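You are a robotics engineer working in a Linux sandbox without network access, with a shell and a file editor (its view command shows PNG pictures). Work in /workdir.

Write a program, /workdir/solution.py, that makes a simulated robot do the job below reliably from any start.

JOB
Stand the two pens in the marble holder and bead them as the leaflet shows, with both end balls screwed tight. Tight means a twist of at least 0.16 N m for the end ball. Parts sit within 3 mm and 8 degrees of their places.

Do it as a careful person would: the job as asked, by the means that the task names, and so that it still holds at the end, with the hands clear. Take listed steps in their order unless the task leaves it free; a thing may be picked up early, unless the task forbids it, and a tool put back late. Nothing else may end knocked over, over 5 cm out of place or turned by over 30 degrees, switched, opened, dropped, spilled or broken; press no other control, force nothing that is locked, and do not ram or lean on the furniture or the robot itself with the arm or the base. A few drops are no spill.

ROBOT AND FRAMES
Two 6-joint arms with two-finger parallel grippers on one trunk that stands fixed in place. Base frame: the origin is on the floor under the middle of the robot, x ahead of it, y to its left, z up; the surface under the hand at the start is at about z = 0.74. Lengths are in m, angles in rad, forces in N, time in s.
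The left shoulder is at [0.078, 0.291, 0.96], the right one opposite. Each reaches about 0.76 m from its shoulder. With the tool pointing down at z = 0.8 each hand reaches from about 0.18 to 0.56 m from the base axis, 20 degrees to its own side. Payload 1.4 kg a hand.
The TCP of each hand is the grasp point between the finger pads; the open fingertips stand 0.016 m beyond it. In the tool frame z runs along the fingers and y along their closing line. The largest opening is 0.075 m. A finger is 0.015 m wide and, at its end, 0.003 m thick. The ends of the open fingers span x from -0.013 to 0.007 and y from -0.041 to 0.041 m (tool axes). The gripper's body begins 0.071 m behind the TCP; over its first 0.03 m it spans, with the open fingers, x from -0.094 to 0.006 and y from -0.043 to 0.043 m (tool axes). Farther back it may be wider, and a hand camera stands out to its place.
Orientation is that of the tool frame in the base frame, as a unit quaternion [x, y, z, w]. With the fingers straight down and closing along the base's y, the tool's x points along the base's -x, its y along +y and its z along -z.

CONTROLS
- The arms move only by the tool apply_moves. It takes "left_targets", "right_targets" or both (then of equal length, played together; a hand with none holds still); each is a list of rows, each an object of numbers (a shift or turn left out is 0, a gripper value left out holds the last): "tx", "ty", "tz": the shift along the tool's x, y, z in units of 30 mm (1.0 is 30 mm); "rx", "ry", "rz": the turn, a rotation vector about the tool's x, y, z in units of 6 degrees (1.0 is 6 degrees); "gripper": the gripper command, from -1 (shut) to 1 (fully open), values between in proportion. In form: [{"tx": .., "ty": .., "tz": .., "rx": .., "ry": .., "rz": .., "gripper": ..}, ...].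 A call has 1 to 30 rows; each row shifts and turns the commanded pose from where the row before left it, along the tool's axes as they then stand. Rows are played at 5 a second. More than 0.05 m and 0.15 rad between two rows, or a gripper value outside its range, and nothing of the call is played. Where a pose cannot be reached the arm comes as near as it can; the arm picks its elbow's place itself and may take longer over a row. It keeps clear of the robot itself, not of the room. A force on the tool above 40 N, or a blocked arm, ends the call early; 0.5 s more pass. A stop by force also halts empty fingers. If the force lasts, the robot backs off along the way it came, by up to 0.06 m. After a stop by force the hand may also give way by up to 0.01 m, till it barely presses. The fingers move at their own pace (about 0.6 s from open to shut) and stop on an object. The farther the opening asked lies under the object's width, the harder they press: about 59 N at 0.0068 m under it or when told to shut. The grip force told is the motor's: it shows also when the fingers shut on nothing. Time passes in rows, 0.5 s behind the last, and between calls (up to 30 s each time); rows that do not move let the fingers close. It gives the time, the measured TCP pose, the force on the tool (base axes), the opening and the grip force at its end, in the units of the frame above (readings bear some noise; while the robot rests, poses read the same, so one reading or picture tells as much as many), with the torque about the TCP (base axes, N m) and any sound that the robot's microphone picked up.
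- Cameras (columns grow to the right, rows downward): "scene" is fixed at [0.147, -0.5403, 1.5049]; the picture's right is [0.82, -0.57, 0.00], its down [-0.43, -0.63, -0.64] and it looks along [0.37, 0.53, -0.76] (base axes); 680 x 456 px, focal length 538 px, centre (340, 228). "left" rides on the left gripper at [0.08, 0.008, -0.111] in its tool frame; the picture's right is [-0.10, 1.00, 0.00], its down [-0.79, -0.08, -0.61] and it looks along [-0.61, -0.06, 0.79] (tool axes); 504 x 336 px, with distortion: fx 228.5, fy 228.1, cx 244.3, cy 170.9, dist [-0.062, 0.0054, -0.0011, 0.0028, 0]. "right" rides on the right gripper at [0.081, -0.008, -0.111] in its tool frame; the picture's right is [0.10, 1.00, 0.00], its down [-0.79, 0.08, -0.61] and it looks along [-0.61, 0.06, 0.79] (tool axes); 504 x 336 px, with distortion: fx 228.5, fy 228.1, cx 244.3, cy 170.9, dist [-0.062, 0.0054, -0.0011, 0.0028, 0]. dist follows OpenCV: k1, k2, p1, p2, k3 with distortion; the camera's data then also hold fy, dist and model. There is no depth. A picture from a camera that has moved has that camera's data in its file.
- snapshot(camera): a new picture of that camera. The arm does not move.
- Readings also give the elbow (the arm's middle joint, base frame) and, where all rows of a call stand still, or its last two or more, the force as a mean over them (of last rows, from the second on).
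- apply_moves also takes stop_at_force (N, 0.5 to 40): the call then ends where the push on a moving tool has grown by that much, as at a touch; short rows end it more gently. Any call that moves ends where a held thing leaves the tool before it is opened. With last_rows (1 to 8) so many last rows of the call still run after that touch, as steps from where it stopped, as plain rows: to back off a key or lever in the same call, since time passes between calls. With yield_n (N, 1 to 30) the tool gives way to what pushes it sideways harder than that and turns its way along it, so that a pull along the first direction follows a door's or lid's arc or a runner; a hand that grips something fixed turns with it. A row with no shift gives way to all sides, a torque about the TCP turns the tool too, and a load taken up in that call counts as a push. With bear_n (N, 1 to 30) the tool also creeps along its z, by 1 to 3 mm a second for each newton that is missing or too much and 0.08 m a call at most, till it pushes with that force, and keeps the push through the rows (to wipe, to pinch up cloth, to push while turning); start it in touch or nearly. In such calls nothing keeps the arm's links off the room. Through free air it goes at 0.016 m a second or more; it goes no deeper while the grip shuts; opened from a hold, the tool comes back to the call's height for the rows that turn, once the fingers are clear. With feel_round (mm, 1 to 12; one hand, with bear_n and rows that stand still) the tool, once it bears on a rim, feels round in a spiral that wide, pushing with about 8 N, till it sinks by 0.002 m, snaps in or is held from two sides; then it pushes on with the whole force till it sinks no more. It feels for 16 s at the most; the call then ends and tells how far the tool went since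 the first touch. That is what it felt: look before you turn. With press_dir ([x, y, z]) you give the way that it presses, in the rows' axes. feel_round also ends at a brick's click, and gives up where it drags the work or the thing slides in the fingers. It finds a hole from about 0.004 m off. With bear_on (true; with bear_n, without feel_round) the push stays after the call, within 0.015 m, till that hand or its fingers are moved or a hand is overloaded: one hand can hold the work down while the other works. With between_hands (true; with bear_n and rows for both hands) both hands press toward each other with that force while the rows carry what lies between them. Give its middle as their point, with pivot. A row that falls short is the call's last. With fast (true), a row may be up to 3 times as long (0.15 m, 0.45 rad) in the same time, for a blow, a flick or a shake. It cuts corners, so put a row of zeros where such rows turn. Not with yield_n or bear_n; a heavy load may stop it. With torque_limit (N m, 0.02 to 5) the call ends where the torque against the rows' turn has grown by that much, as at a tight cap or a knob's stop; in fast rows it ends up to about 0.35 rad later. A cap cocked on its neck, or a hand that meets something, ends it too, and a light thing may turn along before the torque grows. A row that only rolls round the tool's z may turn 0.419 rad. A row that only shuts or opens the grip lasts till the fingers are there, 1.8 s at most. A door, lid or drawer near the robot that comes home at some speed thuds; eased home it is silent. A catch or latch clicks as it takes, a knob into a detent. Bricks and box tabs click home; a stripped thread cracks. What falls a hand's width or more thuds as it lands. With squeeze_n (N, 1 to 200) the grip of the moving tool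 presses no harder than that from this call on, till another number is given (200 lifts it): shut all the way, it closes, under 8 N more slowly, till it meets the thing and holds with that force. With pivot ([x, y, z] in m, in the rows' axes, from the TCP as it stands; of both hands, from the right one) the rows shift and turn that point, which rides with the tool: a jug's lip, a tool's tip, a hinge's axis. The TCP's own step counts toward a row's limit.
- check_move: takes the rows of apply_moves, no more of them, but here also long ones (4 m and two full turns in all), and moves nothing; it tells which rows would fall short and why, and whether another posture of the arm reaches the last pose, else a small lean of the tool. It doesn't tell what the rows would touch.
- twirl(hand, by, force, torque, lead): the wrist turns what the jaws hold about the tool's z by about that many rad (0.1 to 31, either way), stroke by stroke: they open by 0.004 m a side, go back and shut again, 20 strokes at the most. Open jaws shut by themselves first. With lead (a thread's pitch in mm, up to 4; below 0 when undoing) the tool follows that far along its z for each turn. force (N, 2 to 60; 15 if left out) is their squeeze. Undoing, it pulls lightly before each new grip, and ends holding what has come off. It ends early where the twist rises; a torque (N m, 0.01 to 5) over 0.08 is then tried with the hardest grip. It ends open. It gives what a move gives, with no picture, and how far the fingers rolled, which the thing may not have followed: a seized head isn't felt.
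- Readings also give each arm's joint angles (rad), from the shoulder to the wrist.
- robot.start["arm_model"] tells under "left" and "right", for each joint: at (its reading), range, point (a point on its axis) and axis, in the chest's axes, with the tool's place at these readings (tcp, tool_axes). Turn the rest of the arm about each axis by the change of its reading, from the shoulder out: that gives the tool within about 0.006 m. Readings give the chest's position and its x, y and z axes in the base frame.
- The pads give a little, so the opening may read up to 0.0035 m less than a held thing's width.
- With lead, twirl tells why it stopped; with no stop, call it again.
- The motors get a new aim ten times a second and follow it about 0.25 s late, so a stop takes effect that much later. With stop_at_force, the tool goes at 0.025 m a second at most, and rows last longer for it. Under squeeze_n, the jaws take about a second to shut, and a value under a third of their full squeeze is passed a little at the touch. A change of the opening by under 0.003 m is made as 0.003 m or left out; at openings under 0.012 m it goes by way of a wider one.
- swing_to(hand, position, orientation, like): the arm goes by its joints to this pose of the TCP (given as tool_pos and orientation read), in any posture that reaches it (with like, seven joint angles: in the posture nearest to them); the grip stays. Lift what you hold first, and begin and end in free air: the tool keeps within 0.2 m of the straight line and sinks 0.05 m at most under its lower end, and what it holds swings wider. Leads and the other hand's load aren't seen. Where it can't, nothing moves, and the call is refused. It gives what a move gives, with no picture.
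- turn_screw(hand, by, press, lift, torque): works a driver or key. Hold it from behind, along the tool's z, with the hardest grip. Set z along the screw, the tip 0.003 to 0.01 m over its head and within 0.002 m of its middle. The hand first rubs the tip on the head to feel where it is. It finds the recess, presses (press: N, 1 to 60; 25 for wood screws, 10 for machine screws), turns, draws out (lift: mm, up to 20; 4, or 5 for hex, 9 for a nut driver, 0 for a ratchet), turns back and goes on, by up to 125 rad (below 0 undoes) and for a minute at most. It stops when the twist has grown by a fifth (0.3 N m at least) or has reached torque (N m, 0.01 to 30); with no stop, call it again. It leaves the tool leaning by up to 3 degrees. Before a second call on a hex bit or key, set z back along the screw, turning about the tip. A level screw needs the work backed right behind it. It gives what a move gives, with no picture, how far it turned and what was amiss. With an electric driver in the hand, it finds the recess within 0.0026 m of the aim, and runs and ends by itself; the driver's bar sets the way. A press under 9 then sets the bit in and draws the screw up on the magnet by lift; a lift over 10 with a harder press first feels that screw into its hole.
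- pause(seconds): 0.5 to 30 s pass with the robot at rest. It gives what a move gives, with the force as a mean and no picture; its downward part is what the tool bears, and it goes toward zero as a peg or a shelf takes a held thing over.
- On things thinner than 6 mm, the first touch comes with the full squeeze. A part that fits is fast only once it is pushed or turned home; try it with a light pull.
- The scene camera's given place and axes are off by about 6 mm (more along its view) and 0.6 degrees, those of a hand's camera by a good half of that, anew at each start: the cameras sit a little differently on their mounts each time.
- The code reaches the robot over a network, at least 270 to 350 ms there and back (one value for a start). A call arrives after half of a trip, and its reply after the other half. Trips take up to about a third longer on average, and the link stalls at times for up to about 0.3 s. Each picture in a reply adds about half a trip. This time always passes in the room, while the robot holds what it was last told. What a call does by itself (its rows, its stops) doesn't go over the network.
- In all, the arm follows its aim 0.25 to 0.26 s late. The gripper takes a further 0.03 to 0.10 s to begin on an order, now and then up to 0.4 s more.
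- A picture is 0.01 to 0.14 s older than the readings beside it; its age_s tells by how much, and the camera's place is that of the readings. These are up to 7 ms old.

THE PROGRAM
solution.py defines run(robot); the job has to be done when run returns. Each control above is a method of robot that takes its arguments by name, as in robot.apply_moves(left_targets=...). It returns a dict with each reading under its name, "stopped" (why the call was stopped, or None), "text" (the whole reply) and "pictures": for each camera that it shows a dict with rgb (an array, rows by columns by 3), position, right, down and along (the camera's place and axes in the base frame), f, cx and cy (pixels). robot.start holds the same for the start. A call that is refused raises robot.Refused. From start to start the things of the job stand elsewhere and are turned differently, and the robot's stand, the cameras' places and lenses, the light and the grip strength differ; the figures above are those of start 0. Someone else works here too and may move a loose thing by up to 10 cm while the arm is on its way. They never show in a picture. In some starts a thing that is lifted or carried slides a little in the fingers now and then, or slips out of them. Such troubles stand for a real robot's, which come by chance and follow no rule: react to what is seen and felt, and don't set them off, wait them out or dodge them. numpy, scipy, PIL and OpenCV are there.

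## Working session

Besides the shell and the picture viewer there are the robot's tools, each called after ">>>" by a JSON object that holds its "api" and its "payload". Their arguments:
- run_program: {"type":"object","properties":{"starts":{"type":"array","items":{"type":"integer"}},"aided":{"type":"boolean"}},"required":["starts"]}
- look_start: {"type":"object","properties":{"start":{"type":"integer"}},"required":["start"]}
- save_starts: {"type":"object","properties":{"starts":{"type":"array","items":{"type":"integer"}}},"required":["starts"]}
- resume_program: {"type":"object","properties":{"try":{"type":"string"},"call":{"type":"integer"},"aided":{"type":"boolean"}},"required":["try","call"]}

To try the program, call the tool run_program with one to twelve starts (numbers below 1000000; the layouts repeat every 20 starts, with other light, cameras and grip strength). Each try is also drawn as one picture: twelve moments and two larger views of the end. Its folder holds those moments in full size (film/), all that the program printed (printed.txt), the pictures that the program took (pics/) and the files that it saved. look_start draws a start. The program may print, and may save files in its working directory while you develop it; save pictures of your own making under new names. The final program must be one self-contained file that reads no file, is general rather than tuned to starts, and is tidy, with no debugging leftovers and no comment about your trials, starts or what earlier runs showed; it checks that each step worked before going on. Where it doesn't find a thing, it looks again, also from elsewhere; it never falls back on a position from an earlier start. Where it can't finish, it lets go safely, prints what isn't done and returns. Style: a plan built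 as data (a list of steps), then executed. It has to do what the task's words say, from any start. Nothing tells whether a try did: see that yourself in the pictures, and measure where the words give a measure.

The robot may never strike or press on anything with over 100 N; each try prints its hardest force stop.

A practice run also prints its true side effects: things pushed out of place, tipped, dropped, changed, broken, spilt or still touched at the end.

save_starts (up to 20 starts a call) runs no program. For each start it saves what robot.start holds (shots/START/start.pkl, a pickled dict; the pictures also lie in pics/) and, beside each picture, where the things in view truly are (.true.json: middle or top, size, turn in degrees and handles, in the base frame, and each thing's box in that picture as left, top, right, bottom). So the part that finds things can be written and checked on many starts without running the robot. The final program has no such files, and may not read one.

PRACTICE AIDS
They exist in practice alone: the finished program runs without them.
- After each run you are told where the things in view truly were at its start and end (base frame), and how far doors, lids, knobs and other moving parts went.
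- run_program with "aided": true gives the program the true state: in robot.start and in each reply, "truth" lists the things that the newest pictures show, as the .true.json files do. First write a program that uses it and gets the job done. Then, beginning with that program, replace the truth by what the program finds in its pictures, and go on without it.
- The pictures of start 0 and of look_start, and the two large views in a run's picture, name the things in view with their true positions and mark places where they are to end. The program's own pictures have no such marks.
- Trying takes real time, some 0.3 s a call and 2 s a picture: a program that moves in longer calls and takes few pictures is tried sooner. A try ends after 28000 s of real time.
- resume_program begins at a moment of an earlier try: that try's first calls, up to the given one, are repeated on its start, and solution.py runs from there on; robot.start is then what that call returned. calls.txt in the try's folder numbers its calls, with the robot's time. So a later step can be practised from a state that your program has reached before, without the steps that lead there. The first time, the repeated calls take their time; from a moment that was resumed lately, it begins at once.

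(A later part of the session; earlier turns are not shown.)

```bash
cd /workdir; cat src/p1_core.py
```

```text
"""Stand two pens in the marble holder, bead them as the leaflet shows and screw on the end balls.

The arms' readings are several degrees off, so the program first surveys the table with both hand
cameras and fits the arms' errors and the places of the parts to those pictures. It then works
through PLAN. Every step looks again before it acts, checks its result and is repeated if need be.
"""
import itertools
from contextlib import contextmanager
from dataclasses import dataclass, field, replace
from functools import cached_property

import cv2
import numpy as np
from scipy.optimize import linear_sum_assignment
from scipy.spatial.transform import Rotation

cv2.setNumThreads(1)


class Trouble(Exception):
    """A step could not be done, or did not have the effect that it should have."""


# ----------------------------------------------------------------------------------------------
# Geometry
# ----------------------------------------------------------------------------------------------

TABLE = 0.74
UP = np.array([0.0, 0.0, 1.0])


def dot(a, b):
    return np.einsum("...i,...i", a, b)


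def norm(v):
    return np.sqrt(dot(v, v))


def unit(v):
    return v / np.maximum(norm(v), 1e-12)[..., None]


def largest(v):
    return np.maximum(np.maximum(v[..., 0], v[..., 1]), v[..., 2])


def level(angle):
    """The horizontal unit vector with this heading."""
    return np.stack([np.cos(angle), np.sin(angle), np.zeros_like(angle)], -1)


def heading_of(v):
    return np.arctan2(v[..., 1], v[..., 0])


def turn(vector):
    """Rotation matrices from rotation vectors."""
    vector = np.asarray(vector, float)
    return Rotation.from_rotvec(vector.reshape(-1, 3)).as_matrix().reshape(vector.shape + (3,))


def turn_vector(matrix):
    return Rotation.from_matrix(matrix).as_rotvec()


def attitude(heading, pitch, roll=0.0):
    """Tool axes (columns), from radians. All zero is fingers down; pitch tips them ahead."""
    heading, pitch, roll = (np.asarray(a, float)[..., None]
                            for a in np.broadcast_arrays(heading, pitch, roll))
    ahead = level(heading[..., 0])
    left = np.cross(UP, ahead)
    side = np.cos(roll) * left + np.sin(roll) * UP
    down = np.sin(roll) * left - np.cos(roll) * UP
    z = np.cos(pitch) * down + np.sin(pitch) * ahead
    return np.stack([np.cross(side, z), side, z], -1)


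def frame_along(z):
    """Some axes (columns) whose third one is z."""
    x = unit(np.cross(z, [1.0, 0.0, 0.0] if abs(z[2]) > 0.7 else UP))
    return np.stack([x, np.cross(z, x), z], -1)


def grid(*values):
    """All combinations of the given values, as one flat array for each argument."""
    return [a.ravel() for a in np.meshgrid(*values, indexing="ij")]


def degrees_from(first, last, step):
    return np.radians(np.arange(first, last + 1e-6, step))


@dataclass
class Box:
    """An obstacle: a box with rounded edges, which makes it a ball or a rod if it is thin."""
    middle: np.ndarray
    half: tuple
    axes: np.ndarray = field(default_factory=lambda: np.eye(3))
    radius: float = 0.0

    def distance(self, points):
        beyond = np.abs((points - self.middle) @ self.axes) - self.half
        return norm(np.maximum(beyond, 0)) + np.minimum(largest(beyond), 0) - self.radius

    def hides(self, eye, points):
        """Whether the box lies between the eye and the points."""
        start, way = (eye - self.middle) @ self.axes, (points - eye) @ self.axes + 1e-9
        half = np.copysign(np.add(self.half, self.radius), way)
        enter, leave = largest((-half - start) / way), -largest((start - half) / way)
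        return (enter < leave) & (enter < 1) & (leave > 0)


# ----------------------------------------------------------------------------------------------
# Arms
# ----------------------------------------------------------------------------------------------

SHOULDER_OUT, UPPER_ARM, FOREARM, FOREARM_BEND, WRIST = 0.02, 0.26407, 0.25226, 0.24004, 0.074
TCP_FROM_WRIST = np.array([0.04403, 0.0, 0.16636])
JOINTS = [0, 1, 3, 4, 5, 6]
MID_POSTURE = np.array([0.5, 0.2, 1.8, 0.9, 1.57, 0.0])
FULLY_OPEN = 0.075
ROBOT_STAND = Box(np.array([-0.1, 0.0, 0.81]), (0.258, 0.6, 0.048))

# The hand as balls in the tool frame: x, z and radius for a finger; x, y, z and radius for the rest.
FINGER_BALLS = np.array([
    [0.003, 0.014, 0.002], [-0.005, 0.014, 0.002],
    [0.002, 0.005, 0.003], [-0.005, 0.005, 0.003], [-0.012, 0.005, 0.003],
    [0.001, -0.006, 0.004], [-0.010, -0.006, 0.004], [-0.020, -0.006, 0.004],
    [0.000, -0.018, 0.005], [-0.015, -0.018, 0.005], [-0.029, -0.018, 0.005],
    [-0.003, -0.034, 0.009], [-0.022, -0.034, 0.008], [-0.042, -0.036, 0.007],
    [-0.008, -0.056, 0.014], [-0.035, -0.056, 0.013], [-0.060, -0.052, 0.011],
    [-0.084, -0.056, 0.010]])
PALM_BALLS = np.array(
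    [[x, y, -0.086, 0.019] for x in (-0.011, -0.044, -0.077) for y in (-0.026, 0.0, 0.026)]
    + [[-0.044, 0, -0.125, 0.036], [-0.044, 0, -0.166, 0.042],
       [0.022, 0, -0.112, 0.010], [0.052, 0, -0.116, 0.012], [0.083, 0, -0.122, 0.017]])
LINK_RADIUS = 0.047

# What the readings leave out, as slices of an arm's error vector, and how large each part may be.
OFFSET, SAG, GAIN = slice(0, 6), slice(6, 12), slice(12, 18)
BASE_TURN, BASE_SHIFT, LENS_TURN, LENS_SHIFT = (slice(i, i + 3) for i in (18, 21, 24, 27))
ERROR_SPREAD = np.r_[[0.02] * 3, [0.05] * 3, [0.003] * 3, [0.015] * 3, [0.012] * 6,
                     [0.015] * 3, [0.008] * 3, [0.005] * 3, [0.0005] * 3]


class Arm:
    """One arm: its kinematics, the errors of its readings and its present state.

    Joint vectors are always as read. Poses are true ones unless their name says 'read'.
    """

    def __init__(self, name, start):
        self.name = name
        self.side = 1 if name == "right" else -1
        self.base = np.array([0.06, -0.3 * self.side, 0.96])
        self.low, self.high = np.array(start["arm_model"][name]["range"])[JOINTS].T
        self.error = np.zeros(len(ERROR_SPREAD))
        self.expected_error = np.zeros(len(ERROR_SPREAD))
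        self.table_tone = np.zeros(3, np.float32)
        self.load = np.zeros((0, 4))
        self.mounts = []
        self.read(start)
        self.aim = self.q.copy()
        self.note_mount(start["pictures"][name])

    def read(self, reply):
        """Take over the readings of a reply."""
        axes = self.chain(np.array(reply[f"{self.name}_joint angles"])[JOINTS])[1]
        self.q = self.solve(np.array(reply[f"{self.name}_tool_pos"]), axes)[0]
        self.width = reply[f"{self.name}_gripper_width"]
        self.squeeze = reply[f"{self.name}_grasp_force"]
        self.force = np.array(reply[f"{self.name}_wrist_force"])
        self.torque = np.array(reply[f"{self.name}_wrist_torque"])

    def note_mount(self, picture):
        """Average where the pictures' data put the camera in the tool frame."""
        point, axes = self.chain(self.q)[:2]
        lens = np.stack([picture[key] for key in ("right", "down", "along")], -1)
        self.mounts.append(np.r_[axes.T @ (picture["position"] - point), turn_vector(axes.T @ lens)])
        mean = np.mean(self.mounts, 0)
        self.mount_read = mean[:3], turn(mean[3:])

    def chain(self, q):
        """Forward kinematics: the TCP, the tool's axes, and each joint's point and axis."""
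        q = np.asarray(q, float)
        out = level(self.side * q[..., 0])
        across = np.cross(UP, out)

        def link(angle):
            return np.sin(angle)[..., None] * out + np.cos(angle)[..., None] * UP

        tilt = q[..., 1:4].sum(-1)
        shoulder = self.base + SHOULDER_OUT * out
        elbow = shoulder + UPPER_ARM * link(q[..., 1])
        knuckle = elbow + FOREARM * link(q[..., 1] + q[..., 2] - FOREARM_BEND)
        wrist = knuckle + WRIST * link(tilt)
        swing, spin = self.side * (np.pi / 2 - q[..., 4:5]), self.side * q[..., 5:6]
        hinge = link(tilt + np.pi / 2)
        z = np.cos(swing) * link(tilt) + np.sin(swing) * across
        x = np.cos(spin) * hinge + np.sin(spin) * np.cross(z, hinge)
        axes = np.stack([x, np.cross(z, x), z], -1)
        points = np.stack([self.base + 0 * out, shoulder, elbow, knuckle, wrist, wrist], -2)
        pivots = np.stack([self.side * UP + 0 * out, across, across, across,
                           self.side * hinge, self.side * z], -2)
        return wrist + axes @ TCP_FROM_WRIST, axes, points, pivots

    def solve(self, point, axes):
        """Inverse kinematics: the joints, and how far (rad) they stay from their limits."""
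        wrist = point - axes @ TCP_FROM_WRIST - self.base
        bearing = heading_of(wrist)
        out = level(bearing)
        x, y, z = np.moveaxis(np.broadcast_to(axes, wrist.shape + (3,)), -1, 0)
        tilt = np.arctan2(dot(z, out), z[..., 2]) % (2 * np.pi)
        far = norm(wrist[..., :2]) - SHOULDER_OUT - WRIST * np.sin(tilt)
        high = wrist[..., 2] - WRIST * np.cos(tilt)
        cosine = (far**2 + high**2 - UPPER_ARM**2 - FOREARM**2) / (2 * UPPER_ARM * FOREARM)
        bend = np.arccos(np.clip(cosine, -1, 1))
        lift = np.arctan2(far, high) - np.arctan2(FOREARM * np.sin(bend),
                                                  UPPER_ARM + FOREARM * np.cos(bend))
        hinge = np.cos(tilt)[..., None] * out - np.sin(tilt)[..., None] * UP
        swing = np.arcsin(np.clip(dot(z, np.cross(UP, out)), -1, 1))
        q = np.stack([self.side * bearing, lift, bend + FOREARM_BEND,
                      tilt - lift - bend - FOREARM_BEND, np.pi / 2 - self.side * swing,
                      self.side * np.arctan2(-dot(y, hinge), dot(x, hinge))], -1)
        slack = np.minimum(np.minimum(q - self.low, self.high - q).min(-1), bend - 0.25)
        return q, np.minimum(slack, 1.3 - np.abs(swing))

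    def error_terms(self, q):
        """What the offset, the sag and the gain of each joint are multiplied by."""
        tcp, _, points, pivots = self.chain(q)
        shoulder, elbow, knuckle, wrist = (points[..., i, :] for i in (1, 2, 3, 4))
        masses = [((shoulder + elbow) / 2, 1.4, 2), ((elbow + knuckle) / 2, 1.0, 3),
                  ((knuckle + wrist) / 2, 0.45, 4), (wrist, 0.4, 5), (0.6 * wrist + 0.4 * tcp, 0.7, 6)]
        weight = sum(-9.81 * mass * (np.arange(6) < carried_by)
                     * np.cross(pivots, middle[..., None, :] - points)[..., 2]
                     for middle, mass, carried_by in masses)
        return np.stack([np.ones_like(weight), weight, q - MID_POSTURE], -2)

    def joint_error(self, q):
        return (self.error_terms(q) * self.error[:GAIN.stop].reshape(3, 6)).sum(-2)

    def true_chain(self, q):
        """Like chain, but where the arm truly is at these readings."""
        tcp, axes, points, pivots = self.chain(q + self.joint_error(q))
        skew, base = turn(self.error[BASE_TURN]), self.base + self.error[BASE_SHIFT]
        return ((tcp - self.base) @ skew.T + base, skew @ axes,
                (points - self.base) @ skew.T + base, pivots @ skew.T)

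    def pose(self, q=None):
        return self.true_chain(self.q if q is None else q)[:2]

    def joints_for(self, point, axes):
        """The readings that put the tool at a true pose, and their distance from the limits."""
        skew = turn(self.error[BASE_TURN])
        true, slack = self.solve((point - self.base - self.error[BASE_SHIFT]) @ skew + self.base,
                                 skew.T @ axes)
        q = true - self.joint_error(true - self.joint_error(true))
        room = np.minimum(np.minimum(q - self.low, self.high - q).min(-1),
                          q[..., 2] - FOREARM_BEND - 0.25)
        return q, np.minimum(room, slack + 0.1)

    def mount(self):
        """The camera's true place and axes in the tool frame."""
        point, axes = self.mount_read
        skew = turn(self.error[LENS_TURN])
        return skew @ point + self.error[LENS_SHIFT], skew @ axes

    def camera(self, q):
        tcp, axes = self.pose(q)
        point, lens = self.mount()
        return tcp + axes @ point, axes @ lens

    def sight(self, q, rays, points):
        """By how much (rad) the rays of pictures taken at q miss these points, and how that
        changes with the points and with the arm's errors."""
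        tcp, axes, joints, pivots = self.true_chain(q)
        shift, lens = self.mount()
        reach = points - tcp - axes @ shift
        first = unit(np.cross(rays, [0.0, 1.0, 0.0]))
        across = np.stack([first, np.cross(rays, first)], -2) @ np.swapaxes(axes @ lens, -1, -2)
        by_point = across / norm(reach)[:, None, None]
        by_joint = np.cross(pivots, points[:, None] - joints)[:, None] * self.error_terms(q)[..., None]
        fixed, tool = np.broadcast_to(np.eye(3), axes.shape), np.swapaxes(axes, -1, -2)
        moves = np.concatenate([by_joint.reshape(len(points), -1, 3),
                                np.cross(fixed, (points - self.base)[:, None]), fixed,
                                np.cross(tool, (points - tcp)[:, None]), tool], 1)
        return dot(by_point, reach[:, None]), by_point, -by_point @ np.swapaxes(moves, -1, -2)

    def hand_balls(self, width):
        """The hand and its load as rows of x, y, z (tool frame) and radius."""
        x, z, radius = FINGER_BALLS.T
        fingers = [np.stack([x, sign * (width / 2 + radius), z, radius], -1) for sign in (-1, 1)]
        return np.vstack(fingers + [PALM_BALLS, self.load])

    def balls(self, chain, width):
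        """Middles and radii of balls that fill the hand and the forearm, hand first."""
        tcp, axes, points, _ = chain
        hand = self.hand_balls(width)
        share = np.linspace(0, 1, 5)[:, None]
        forearm = points[..., 3:4, :] * (1 - share) + points[..., 2:3, :] * share
        middles = tcp[..., None, :] + hand[:, :3] @ np.swapaxes(axes, -1, -2)
        return np.concatenate([middles, forearm], -2), np.r_[hand[:, 3], [LINK_RADIUS] * 5]

    def self_clearance(self, q, width, other, other_q=None, other_width=None):
        """Room (m) to the stand, to the own upper arm and to the other arm.

        The robot itself goes by the readings, so the hands' bodies also keep apart as read.
        """
        chain = self.chain(q)
        middles, radii = self.balls(chain, width)
        room = (ROBOT_STAND.distance(middles) - radii).min(-1) - 0.005
        hand, shoulder = middles[..., :-5, :], chain[2][..., 1:2, :]
        for start, way in ((shoulder, chain[2][..., 2:3, :] - shoulder), (self.base, -0.1 * UP)):
            share = np.clip(dot(hand - start, way) / dot(way, way), 0, 1)[..., None]
            room = np.minimum(room, (norm(hand - start - share * way) - radii[:-5]).min(-1) - 0.065)
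        other_q = other.q if other_q is None else other_q
        for ours, chain, first in ((middles, other.chain(other_q), 2 * len(FINGER_BALLS)),
                                   (self.balls(self.true_chain(q), width)[0], other.true_chain(other_q), 0)):
            theirs, their_radii = (part[first:] for part in other.balls(chain, other_width or other.width))
            ours = ours[..., first:, :]
            squares = dot(ours, ours)[..., None] + dot(theirs, theirs) - 2 * ours @ theirs.T
            gaps = np.sqrt(np.maximum(squares, 0)) - radii[first:, None] - their_radii
            margins = np.where(radii[first:, None] + their_radii > 0.025, 0.008, 0.002)
            room = np.minimum(room, (gaps - margins).min((-1, -2)))
        return room

    def clearance(self, q, width, obstacles):
        """Room (m) to the table and the obstacles, less a margin that grows away from the tips."""
        middles, radii = self.balls(self.true_chain(q), width)
        reach = norm(self.hand_balls(0)[:, :3] - [0, 0, 0.014])
        radii = radii + np.r_[np.minimum(0.04 * reach, 0.006), [0.01] * 5]
        room = (middles[..., 2] - TABLE - radii).min(-1)
        flat, size = middles.reshape(-1, 3), np.tile(radii, room.size)
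        gaps = np.full(len(flat), np.inf)
        for box in obstacles:
            extent = np.abs(box.axes) @ box.half + box.radius + 0.03
            near = np.flatnonzero(flat[:, 2] - size < box.middle[2] + extent[2])
            near = near[(np.abs(flat[near, :2] - box.middle[:2]) < extent[:2] + size[near, None]).all(-1)]
            gaps[near] = np.minimum(gaps[near], box.distance(flat[near]) - size[near])
        return np.minimum(np.minimum(room, 0.03), gaps.reshape(middles.shape[:-1]).min(-1))


# ----------------------------------------------------------------------------------------------
# Motion
# ----------------------------------------------------------------------------------------------

ROW_KEYS = ("tx", "ty", "tz", "rx", "ry", "rz")
ROW_UNITS = np.r_[[0.03] * 3, [np.radians(6)] * 3]
FAST, STEADY, SLOW, CREEP = 1.0, 0.6, 0.25, 0.05


class Motion:
    """Drives the arms along paths that are given in joint readings."""

    def __init__(self, robot):
        self.robot = robot
        self.arms = [Arm(name, robot.start) for name in ("left", "right")]

    def other(self, arm):
        return self.arms[arm is self.arms[0]]

    def call(self, control, **arguments):
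        try:
            reply = getattr(self.robot, control)(**arguments)
        except self.robot.Refused as refusal:
            raise Trouble(f"the robot refused {control}: {refusal}") from None
        for arm in self.arms:
            arm.read(reply)
        return reply

    @staticmethod
    def rows(arm, path, pace):
        """Rows that shift the arm's aim as the path runs, easing out at its end."""
        fine = np.vstack([np.linspace(a, b, int(np.abs(b - a).max() / 0.02) + 2)[:-1]
                          for a, b in zip(path, path[1:])] + [path[-1]])
        tcp, axes = arm.chain(fine)[:2]
        swing = norm(turn_vector(np.swapaxes(axes[:-1], 1, 2) @ axes[1:]))
        cost = np.max([norm(np.diff(tcp, axis=0)) / 0.036, swing / 0.115,
                       np.abs(np.diff(fine, axis=0)).max(1) / 0.15], 0) / pace
        spent = np.r_[0, np.cumsum(cost + 1e-9)]
        brake = 0.25 * (spent[-1] > 1)
        marks = np.r_[np.linspace(0, spent[-1] - brake, int(spent[-1] - brake) + 2), [spent[-1]] * bool(brake)]
        aims = np.stack([np.interp(marks, spent, joint) for joint in fine.T], -1) + arm.aim - path[0]
        tcp, axes = arm.chain(aims)[:2]
        back = np.swapaxes(axes[:-1], 1, 2)
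        steps = np.c_[dot(back, np.diff(tcp, axis=0)[:, None]), turn_vector(back @ axes[1:])] / ROW_UNITS
        arm.aim = aims[-1]
        return [dict(zip(ROW_KEYS, step)) for step in steps.tolist()]

    def follow(self, arm, path, pace=STEADY, touch=None, start=None):
        """Move along a path of joints. With touch (N), stop at that force and tell if it did."""
        rows = self.rows(arm, np.vstack([arm.q if start is None else start, path]), pace)
        options = {"stop_at_force": touch} if touch else {}
        for first in range(0, len(rows), 30):
            reply = self.call("apply_moves", **{f"{arm.name}_targets": rows[first:first + 30]}, **options)
            short = "out of reach" in reply["text"]
            if reply["stopped"] or short:
                arm.aim = arm.q.copy()
                if touch and not short:
                    return True
                raise Trouble(f"the {arm.name} arm stopped: {reply['stopped'] or 'out of reach'}")
        return False

    def slide(self, arm, point, axes=None, pace=SLOW, touch=None):
        """Move the tool along a straight line."""
        begin, old = arm.pose()
        swing = np.zeros(3) if axes is None else turn_vector(axes @ old.T)
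        count = int(max(norm(point - begin) / 0.01, norm(swing) / 0.08)) + 1
        share = np.arange(1, count + 1)[:, None] / count
        path, slack = arm.joints_for(begin + share * (point - begin), turn(share * swing) @ old)
        if slack.min() < 0:
            raise Trouble(f"the {arm.name} arm cannot reach along the line")
        return self.follow(arm, path, pace, touch)

    def settle(self, arm, point, tolerance=0.0005):
        """Nudge the tool till the readings put it at a point. Its height matters less."""
        for _ in range(6):
            tcp = arm.pose()[0]
            if norm((point - tcp) * [1, 1, 0.5]) < tolerance:
                break
            self.slide(arm, tcp + (0.7 if norm(point - tcp) < 0.003 else 1) * (point - tcp))

    def grip(self, arm, width, squeeze=200):
        row = {"gripper": 2 * width / FULLY_OPEN - 1}
        self.call("apply_moves", **{f"{arm.name}_targets": [row]}, squeeze_n=squeeze)

    def room(self, arm, q, obstacles, width=None):
        width = arm.width if width is None else width
        return np.minimum(arm.clearance(q, width, obstacles),
                          arm.self_clearance(q, width, self.other(arm)))

    def raised(self, arm, q, height):
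        """A posture about that much above the given one, drawn in if the arm needs it."""
        point, axes = arm.pose(q)
        inward = -unit((point - arm.base) * [1, 1, 0])
        options, slack = arm.joints_for(
            point + height * UP + np.array([0, 0.03, -0.03, 0.06, 0.1])[:, None] * inward, axes)
        return options[np.argmax(slack > 0.05)] if (slack > 0.05).any() else q

    def route(self, arm, goal, obstacles):
        """A path of joints to the goal that keeps well clear of everything, or the next best, or None."""
        ends = self.room(arm, np.array([arm.q, goal]), obstacles)
        chance, tight = np.random.default_rng(0), []
        high = [self.raised(arm, q, rise) for rise in (0.04, 0.09, 0.15) for q in (arm.q, goal)]
        vias = itertools.chain(
            [[]], ([q] for q in high[:4]), (high[i:i + 2] for i in (0, 2, 4)),
            ([high[2 * chance.integers(3)],
              np.clip((arm.q + goal) / 2 + chance.normal([0, -0.3, 0, 0, 0, 0], 0.3),
                      arm.low + 0.3, arm.high - 0.3),
              high[2 * chance.integers(3) + 1]] for _ in range(40)))
        for via in vias:
            stops = [arm.q] + via + [goal]
            path = np.vstack([np.linspace(a, b, int(np.abs(b - a).max() / 0.025) + 2)[1:]
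                              for a, b in zip(stops, stops[1:])])
            gone = np.cumsum(norm(np.diff(arm.chain(np.vstack([arm.q, path]))[0], axis=0)))
            wanted = np.minimum(ends[0] + 0.15 * gone, ends[1] + 0.15 * (gone[-1] - gone)) - 0.002
            room = self.room(arm, path, obstacles)
            lack = (np.minimum(wanted, 0.013) - room).max()
            if lack <= 0:
                return path
            if (room > np.minimum(wanted - 0.002, 0.004)).all():
                tight.append((lack + 0.01 * gone[-1], path))
        return min(tight, key=lambda option: option[0], default=(0, None))[1]

    def travel(self, arm, goal, obstacles, pace=FAST):
        path = self.route(arm, goal, obstacles)
        if path is None:
            raise Trouble(f"the {arm.name} arm has no clear way")
        self.follow(arm, path, pace)
```

```bash
cd /workdir; cat src/p2a_view.py src/p2b_maps.py src/p3_calib.py
```

```text
# ----------------------------------------------------------------------------------------------
# Pictures
# ----------------------------------------------------------------------------------------------

# In the tool frame, with y counted from the pad: a finger's corners, and its outline in the picture.
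FINGER_CORNERS = np.array([[0.006, 0.003, 0.016], [0.006, 0, 0.016], [-0.007, 0, 0.016],
                           [0.006, 0.027, -0.052], [0.006, 0.027, -0.08], [0.006, 0, -0.08],
                           [-0.03, 0, -0.02], [-0.09, 0, -0.06]])
PALM_CORNERS = np.array([[0.006, y, z] for y in (-0.05, 0.05) for z in (-0.06, -0.11)])
FINGER_OUTLINE = np.array([[5.2, 23.6, -49.0], [5.2, 8.4, -11.3], [5.2, 3.8, 15.0], [5.2, 2.6, 16.6],
                           [-4.5, 0, 14.5], [-15.2, 0, 0.7], [-36.2, 0, -31.3]]) / 1000

PIXEL = 1 / 228

# Log colours to redness, blueness and lightness. Lightness counts less, as shadows change it.
TO_TONE = np.array([[1, -1, 0], [0, -1, 1], [0.12, 0.16, 0.07]], np.float32)


def climb(score, start, steps, rounds=5, first=2):
    """The best point of a vectorised score, and its value, searched on ever finer grids."""
    best, steps = np.array(start, float), np.array(steps, float)
    for reach in [first] + [2 if len(steps) < 4 else 1] * rounds:
        options = best + np.stack(grid(*[np.arange(-reach, reach + 1)] * len(steps)), -1) * steps
        values = np.concatenate([score(part) for part in np.array_split(options, len(options) // 300 + 1)])
        best, steps = options[np.argmax(values)], steps * (0.4 if len(steps) < 4 else 0.65)
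    return best, values.max()


def circle(count):
    return level(np.arange(count) * 2 * np.pi / count)


def pick_pixels(image, pixels):
    """The image's values at these pixel positions; zero outside it."""
    flat = np.zeros(((pixels.size // 2048 + 1) * 1024, 2), np.float32)
    flat[:pixels.size // 2] = pixels.reshape(-1, 2)
    values = cv2.remap(image, flat.reshape(-1, 1024, 2), None, cv2.INTER_LINEAR)
    values = values.reshape((-1,) + image.shape[2:])[:pixels.size // 2]
    return values.reshape(pixels.shape[:-1] + image.shape[2:])


class View:
    """A picture from a hand camera, with the readings at which it was taken."""

    def __init__(self, arm, other, picture):
        self.arm, self.q, self.width = arm, arm.q.copy(), arm.width
        middles, radii = other.balls(other.true_chain(other.q), other.width)
        load = np.arange(len(other.load)) + 2 * len(FINGER_BALLS) + len(PALM_BALLS)
        self.other_arm = np.delete(middles, load, 0), np.delete(radii, load)
        self.rgb = np.ascontiguousarray(picture["rgb"], np.uint8)
        self.focal = np.array([picture["f"], picture["fy"]], np.float32)
        self.middle = np.array([picture["cx"], picture["cy"]], np.float32)
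        self.distortion = [float(k) for k in picture["dist"]]
        self.place()

    def place(self):
        self.eye, self.axes = self.arm.camera(self.q)

    def pixels(self, local):
        """Pixel positions of points given in the camera's own frame."""
        x, y, z = np.moveaxis(local.astype(np.float32), -1, 0)
        behind = z < 0.3 * (np.abs(x) + np.abs(y))
        z = np.where(behind, np.float32(1), z)
        x, y = np.where(behind, np.float32(3), x / z), y / z
        k1, k2, p1, p2, k3 = self.distortion
        r2 = x * x + y * y
        scale = 1 + r2 * (k1 + r2 * (k2 + r2 * k3)) + 2 * (p1 * y + p2 * x)
        return np.stack([x * scale + p2 * r2, y * scale + p1 * r2], -1) * self.focal + self.middle

    def project(self, points):
        return self.pixels((points - self.eye) @ self.axes)

    def ray_to(self, points):
        return unit((points - self.eye) @ self.axes)

    @cached_property
    def open_area(self):
        """1 where the own hand leaves the picture free, else 0."""
        point, lens = self.arm.mount()
        area = np.ones(self.rgb.shape[:2], np.uint8)
        finger = FINGER_CORNERS + [0, self.width / 2, 0]
        for corners in (finger, finger * [1, -1, 1], PALM_CORNERS):
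            outline = self.pixels((corners - point) @ lens).round().astype(np.int32)
            cv2.fillConvexPoly(area, cv2.convexHull(outline), 0)
        return cv2.erode(area, np.ones((3, 3), np.uint8), borderValue=0)

    @cached_property
    def clear_area(self):
        """Like open_area, but also without the other arm."""
        area = self.open_area.copy()
        middles, radii = self.other_arm
        rims = middles[:, None] + 1.2 * radii[:, None, None] * (circle(8) @ self.axes.T)
        for rim in rims[(((rims - self.eye) @ self.axes)[..., 2] > 0.4 * norm(rims - self.eye)).all(-1)]:
            cv2.fillConvexPoly(area, cv2.convexHull(self.project(rim).round().astype(np.int32)), 0)
        return area

    def shows(self, points, screens=()):
        """Which points are in the picture and hidden neither by an arm nor by one of the boxes."""
        seen = np.array(pick_pixels(self.clear_area, self.project(points)) > 0)
        for box in screens:
            seen[seen.copy()] = ~box.hides(self.eye, points[seen])
        return seen

    def tones(self, blur):
        """The picture in tones, counted from that of the table."""
        tones = np.log(self.rgb + np.float32(16)) @ TO_TONE.T - self.arm.table_tone
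        return cv2.GaussianBlur(tones, (0, 0), blur)

    @cached_property
    def sharp(self):
        return self.tones(0.6)

    def forget(self):
        """Drop the picture itself; the readings stay for the calibration."""
        for name in ("rgb", "open_area", "clear_area", "sharp"):
            self.__dict__.pop(name, None)


def fit_mount(views):
    """How far the camera sits from its given place, told by the outline of the open fingers."""
    view = views[0]
    point, lens = view.arm.mount_read
    share = np.linspace(0.05, 0.95, 10)[:, None]
    edges, outward = [], []
    for side in (1, -1):
        corners = (FINGER_OUTLINE + [0, view.width / 2, 0]) * [1, side, 1] - point
        for a, b in zip(corners, corners[1:]):
            along = unit(view.pixels(b @ lens) - view.pixels(a @ lens))
            edges += list(a + share * (b - a))
            outward += [side * along[::-1] * [-1, 1]] * len(share)
    backdrop = np.percentile([v.rgb.mean(-1) for v in views], 70, axis=0).astype(np.float32)
    shift = np.zeros(3)
    for blur, step, reach in ((3.0, 0.002, 7), (1.0, 0.0005, 3)):
        slope = np.dstack(np.gradient(cv2.GaussianBlur(backdrop, (0, 0), blur))[::-1])
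        shift = climb(lambda shifts: dot(pick_pixels(slope, view.pixels((edges - shifts[:, None]) @ lens)),
                                         outward).mean(-1), shift, [step] * 3, 3, reach)[0]
    return shift


def edge_score(view, points, normals, gap=1.0, weights=1.0, paired=False):
    """How sharply the tone changes across an outline, given as points and normals in space.

    If its two halves are paired as the sides of something long, the weaker side counts for both.
    """
    rays = points - view.eye
    across = normals - rays * (dot(normals, rays) / dot(rays, rays))[..., None]
    across = unit(across) * (norm(rays) * PIXEL * gap)[..., None]
    inner, outer = (pick_pixels(view.sharp, view.project(points + way)) for way in (-across, across))
    step = norm(inner - outer)
    if paired:
        step = 0.2 * step + 0.8 * np.minimum(step, np.roll(step, step.shape[-1] // 2, -1))
    return (weights * step / (step + 0.2)).mean(-1)


def solid_outline(profile, axis, toward, count=32):
    """The outline of a small convex solid of revolution seen from a direction, about its middle."""
    ways = circle(count) @ frame_along(toward).T
    along = (axis @ ways.T)[..., None]
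    support = (along * profile[:, 0] + np.sqrt(np.maximum(1 - along**2, 0)) * profile[:, 1]).max(-1)
    reach = support[..., None, :] / np.maximum(ways @ ways.T, 1e-3)
    return reach.min(-1)[..., None] * ways, ways[reach.argmin(-1)]


def measure(view, middle, outline, search, weights=1.0):
    """Shift an outline across the line of sight to where it fits best. Gives that place and the fit."""
    points, normals = outline
    across = frame_along(unit(view.eye - middle))[:, :2].T
    step = 0.7 * PIXEL * norm(view.eye - middle)
    shift, fit = climb(lambda shifts: edge_score(
        view, middle + (shifts @ across)[:, None] + points, normals, weights=weights),
        [0, 0], [step, step], 2, int(search / step) + 1)
    return middle + shift @ across, fit


# ----------------------------------------------------------------------------------------------
# Maps of the table
# ----------------------------------------------------------------------------------------------

WORK_AREA = np.array([[0.10, -0.56], [0.80, 0.44]])
CELL = 0.002


def area_grid(height, area=WORK_AREA, spacing=CELL):
    """Points (rows along x, columns along y) that cover an area at one height."""
    x, y = np.meshgrid(*(np.arange(low, high, spacing) for low, high in area.T), indexing="ij")
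    return np.stack([x, y, np.full_like(x, height)], -1)


def table_tone(views):
    """The tone that the table has in one camera's pictures."""
    points = area_grid(TABLE, np.array([[0.22, -0.36], [0.48, 0.28]]), 0.01)
    return np.median(np.vstack([pick_pixels(view.tones(1.5), view.project(points))[view.shows(points)]
                                for view in views]), 0)


def tone_map(views, points, screens=()):
    """The median tone that the pictures show at the points; that of the table where none does."""
    layers = np.full((len(views),) + points.shape, np.nan, np.float32)
    for layer, view in zip(layers, views):
        seen = view.shows(points, screens) & (unit(view.eye - points)[..., 2] > 0.3)
        tones = pick_pixels(view.tones(0.8), view.project(points[seen]))
        wood = tones[norm(tones[:, :2]) < 0.07, 2]
        layer[seen] = tones - [0, 0, np.median(wood) if len(wood) > 500 else 0]
    middle = np.isfinite(layers).sum(0) // 2
    layers.sort(0)
    return np.nan_to_num(np.take_along_axis(layers, middle[None], 0)[0])


def likeness(tones, tone, spread):
    return np.exp(-0.5 * norm((tones - np.float32(tone)) / np.float32(spread))**2)


def matches(evidence, points, template, yaws, count=1):
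    """The best places, with yaw and score, for a template of weighted rectangles (x, y, half x, half y)."""
    reach = max(np.hypot(abs(x) + half_x, abs(y) + half_y) for _, x, y, half_x, half_y in template)
    steps = np.arange(-int(reach / CELL) - 1, int(reach / CELL) + 2) * CELL
    offsets = np.stack(np.meshgrid(steps, steps, [0], indexing="ij"), -1)[:, :, 0]
    scores, best_yaws = np.full(evidence.shape, -9, np.float32), np.zeros(evidence.shape)
    for yaw in yaws:
        local, kernel = (offsets @ turn(yaw * UP))[..., :2], 0
        for weight, *middle, half_x, half_y in template:
            cover = np.clip(([half_x, half_y] - np.abs(local - middle)) / CELL + 0.5, 0, 1).prod(-1)
            kernel = kernel + weight * cover / cover.sum()
        response = cv2.filter2D(np.float32(evidence), -1, np.float32(kernel), borderType=cv2.BORDER_CONSTANT)
        best_yaws[response > scores] = yaw
        scores = np.maximum(scores, response)
    found = scores == cv2.dilate(scores, np.ones((21, 21), np.uint8))
    order = np.argsort(-scores[found])[:count]
    return list(zip(points[found][order], best_yaws[found][order], scores[found][order]))


def patches(mask, points, least):
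    """The points of each connected patch of a mask that is larger than an area."""
    _, labels, sizes, _ = cv2.connectedComponentsWithStats(np.uint8(mask))
    return [np.float32(points[labels == label, :2])
            for label in 1 + np.flatnonzero(sizes[1:, cv2.CC_STAT_AREA] * CELL**2 > least)]


def smoothed(mask, operation, span):
    return cv2.morphologyEx(np.uint8(mask), operation, np.ones((span, span), np.uint8))


def frame_template(half_x, half_y, rim):
    """A template for a rectangle that differs from a rim round it."""
    return ([(1.0, 0, 0, half_x, half_y)]
            + [(-0.25, side * (half_x + rim), 0, rim, half_y) for side in (1, -1)]
            + [(-0.25, 0, side * (half_y + rim), half_x, rim) for side in (1, -1)])


def blob_map(view, points, screens=()):
    """For a grid of points: which are in sight, how much a ball of a bead's size there stands out
    from all round it, and its tone, with the lightness counted from that of its surroundings."""
    seen = (view.shows(points, screens) & (unit(view.eye - points)[..., 2] > 0.42)
            & (norm(view.eye - points) < 0.6))
    strength, tone = np.zeros(seen.shape, np.float32), np.zeros(points.shape, np.float32)
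    if not seen.any():
        return seen, strength, tone
    local = ((points[seen] - view.eye) @ view.axes).astype(np.float32)
    side = unit(np.cross(local, np.float32([0, 1, 0])))
    middle, tones = view.pixels(local), view.tones(0.9)
    right, below = (view.pixels(local + 0.001 * way) - middle for way in (side, unit(np.cross(local, side))))

    def ring(image, millimetres, count):
        return np.array([pick_pixels(image, middle + millimetres * (float(x) * right + float(y) * below))
                         for x, y, _ in circle(count)])

    inside, around = ring(tones, 5, 6), ring(tones, 13, 12)
    mean = inside.mean(0)
    strength[seen] = np.sort(norm(around - mean), 0)[:4].mean(0) - norm(inside - mean).mean(0)
    mean[:, 2] -= np.median(around[..., 2], 0)
    tone[seen] = mean
    seen[seen.copy()] = ring(view.clear_area, 10, 8).min(0) > 0
    return seen, strength * seen, tone


def peaks(image, least, span):
    """Where an image, smoothed, is above a level and the highest within a span of cells."""
    image = cv2.GaussianBlur(np.float32(image), (0, 0), 0.8)
    return (image == cv2.dilate(image, np.ones((span, span), np.uint8))) & (image > least)


def find_blobs(view):
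    """The rays, tones and strengths of the clear blobs in one picture."""
    points = area_grid(0.752)
    _, strength, tone = blob_map(view, points)
    found = peaks(strength, 0.11, 11)
    return view.ray_to(points[found]), tone[found], strength[found]


def shared_blobs(views, points, screens):
    """The places, tones and strengths of the blobs on which the pictures agree."""
    count, total, tones = 0, 0, 0
    for view in views:
        seen, strength, tone = blob_map(view, points, screens)
        weight = seen * np.minimum(1, 0.33 / norm(view.eye - points))**2
        count, total = count + weight, total + weight * strength
        tones = tones + (weight * (np.maximum(strength, 0) + 1e-4))[..., None] * np.dstack([tone, seen])
    strength = total / (count + 0.5)
    found = peaks(strength, 0.02, 11)
    return points[found], tones[found, :3] / (tones[found, 3:] + 1e-9), strength[found]


# ----------------------------------------------------------------------------------------------
# Calibration
# ----------------------------------------------------------------------------------------------


@dataclass(eq=False)
class Mark:
    """A point of the scene that pictures are tied to, with where it is expected and how surely."""
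    place: np.ndarray
    expected: np.ndarray
    spread: tuple
    sightings: list = field(default_factory=list)


class Calibration:
    """Fits the arms' errors and the places of the marks to everything that has been sighted."""

    def __init__(self, arms):
        self.arms = arms
        self.views = []
        self.marks = []
        self.size = 2 * len(ERROR_SPREAD)

    def sight(self, views, rays, points):
        """Arm.sight for rays from pictures of both arms."""
        miss, by_point = np.zeros((len(rays), 2)), np.zeros((len(rays), 2, 3))
        by_error = np.zeros((len(rays), 2, 2, len(ERROR_SPREAD)))
        for i, arm in enumerate(self.arms):
            own = np.array([view.arm is arm for view in views])
            if own.any():
                miss[own], by_point[own], by_error[own, :, i] = arm.sight(
                    np.array([view.q for view in views])[own], rays[own], points[own])
        return miss, by_point, by_error.reshape(len(rays), 2, -1)

    def correct(self, matrix, slope):
        """One Gauss-Newton step. The first unknowns are the errors; the steps of the others are returned."""
        spread = np.tile(ERROR_SPREAD, 2)
        matrix[:self.size, :self.size] += np.diag(spread**-2)
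        slope[:self.size] += np.concatenate([a.error - a.expected_error for a in self.arms]) / spread**2
        step = -np.linalg.solve(matrix, slope)
        for arm, part in zip(self.arms, np.split(step[:self.size], 2)):
            arm.error += part
        for view in self.views:
            view.place()
        return step[self.size:]

    def bootstrap(self, views):
        """Draw blobs of like tone from different pictures together, and make marks of them."""
        found = [(view, *blob) for view in views for blob in zip(*find_blobs(view))]
        owners, rays, tones, strengths = (np.array(column) for column in zip(*found))
        trust = np.minimum(strengths, 0.3)**2
        alike = (np.exp(-(norm((tones[:, None] - tones) * [1, 1, 0.5]) / 0.25)**2)
                 * np.sqrt(np.outer(trust, trust)) / 0.09 * (owners[:, None] != owners))
        for radius in np.geomspace(0.035, 0.003, 25):
            ways = np.array([view.axes @ ray for view, ray in zip(owners, rays)])
            eyes = np.array([view.eye for view in owners])
            ground = eyes + ways * ((0.752 - eyes[:, 2]) / ways[:, 2])[:, None]
            _, by_point, by_error = self.sight(owners, rays, ground)
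            moves = -np.linalg.solve(by_point[..., :2], by_error)
            pull = alike * np.exp(-0.5 * (norm(ground[:, None] - ground) / radius)**2)
            shared = pull / np.sqrt(np.outer(pull.sum(1) + 1, pull.sum(1) + 1))
            web = (np.diag(shared.sum(1)) - shared) / radius**2
            self.correct(sum(moves[:, k].T @ web @ moves[:, k] for k in (0, 1)),
                         sum(moves[:, k].T @ web @ ground[:, k] for k in (0, 1)))
        free = np.ones(len(ground), bool)
        for seed in np.argsort(-pull.sum(1)):
            group = np.flatnonzero(free & (alike[seed] > 0.03) & (norm(ground - ground[seed]) < 0.007))
            if free[seed] and len(group) >= 3:
                group = np.r_[seed, group]
                free[norm(ground - ground[seed]) < 0.012] = False
                place = ground[group].mean(0)
                self.marks.append(Mark(place, place, (0.03, 0.03, 0.008),
                                       [(owners[i], rays[i], 1.0) for i in group[1:]]))
        return self.adjust(6)

    def adjust(self, rounds=2):
        """Bundle adjustment, robust to wrong sightings. Returns the median miss in pixels."""
        index, views, rays, spread = (np.array(column) for column in zip(*(
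            (i, *sighting) for i, mark in enumerate(self.marks) for sighting in mark.sightings)))
        expected = np.array([mark.expected for mark in self.marks])
        firmness = np.ravel([mark.spread for mark in self.marks])**-2
        for _ in range(rounds):
            places = np.array([mark.place for mark in self.marks])
            miss, by_point, by_error = self.sight(views, rays, places[index])
            by_marks = np.zeros((len(rays), 2, len(places), 3))
            by_marks[np.arange(len(rays)), :, index] = by_point
            weight = 1 / np.hypot(spread * PIXEL, norm(miss) / 1.5)
            rows = np.dstack([by_error, by_marks.reshape(len(rays), 2, -1)]) * weight[:, None, None]
            rows = rows.reshape(2 * len(rays), -1)
            matrix, slope = rows.T @ rows, rows.T @ (miss * weight[:, None]).ravel()
            matrix[self.size:, self.size:] += np.diag(firmness)
            slope[self.size:] += (places - expected).ravel() * firmness
            for mark, step in zip(self.marks, self.correct(matrix, slope).reshape(-1, 3)):
                mark.place = mark.place + step
        return np.median(norm(miss)) / PIXEL
```

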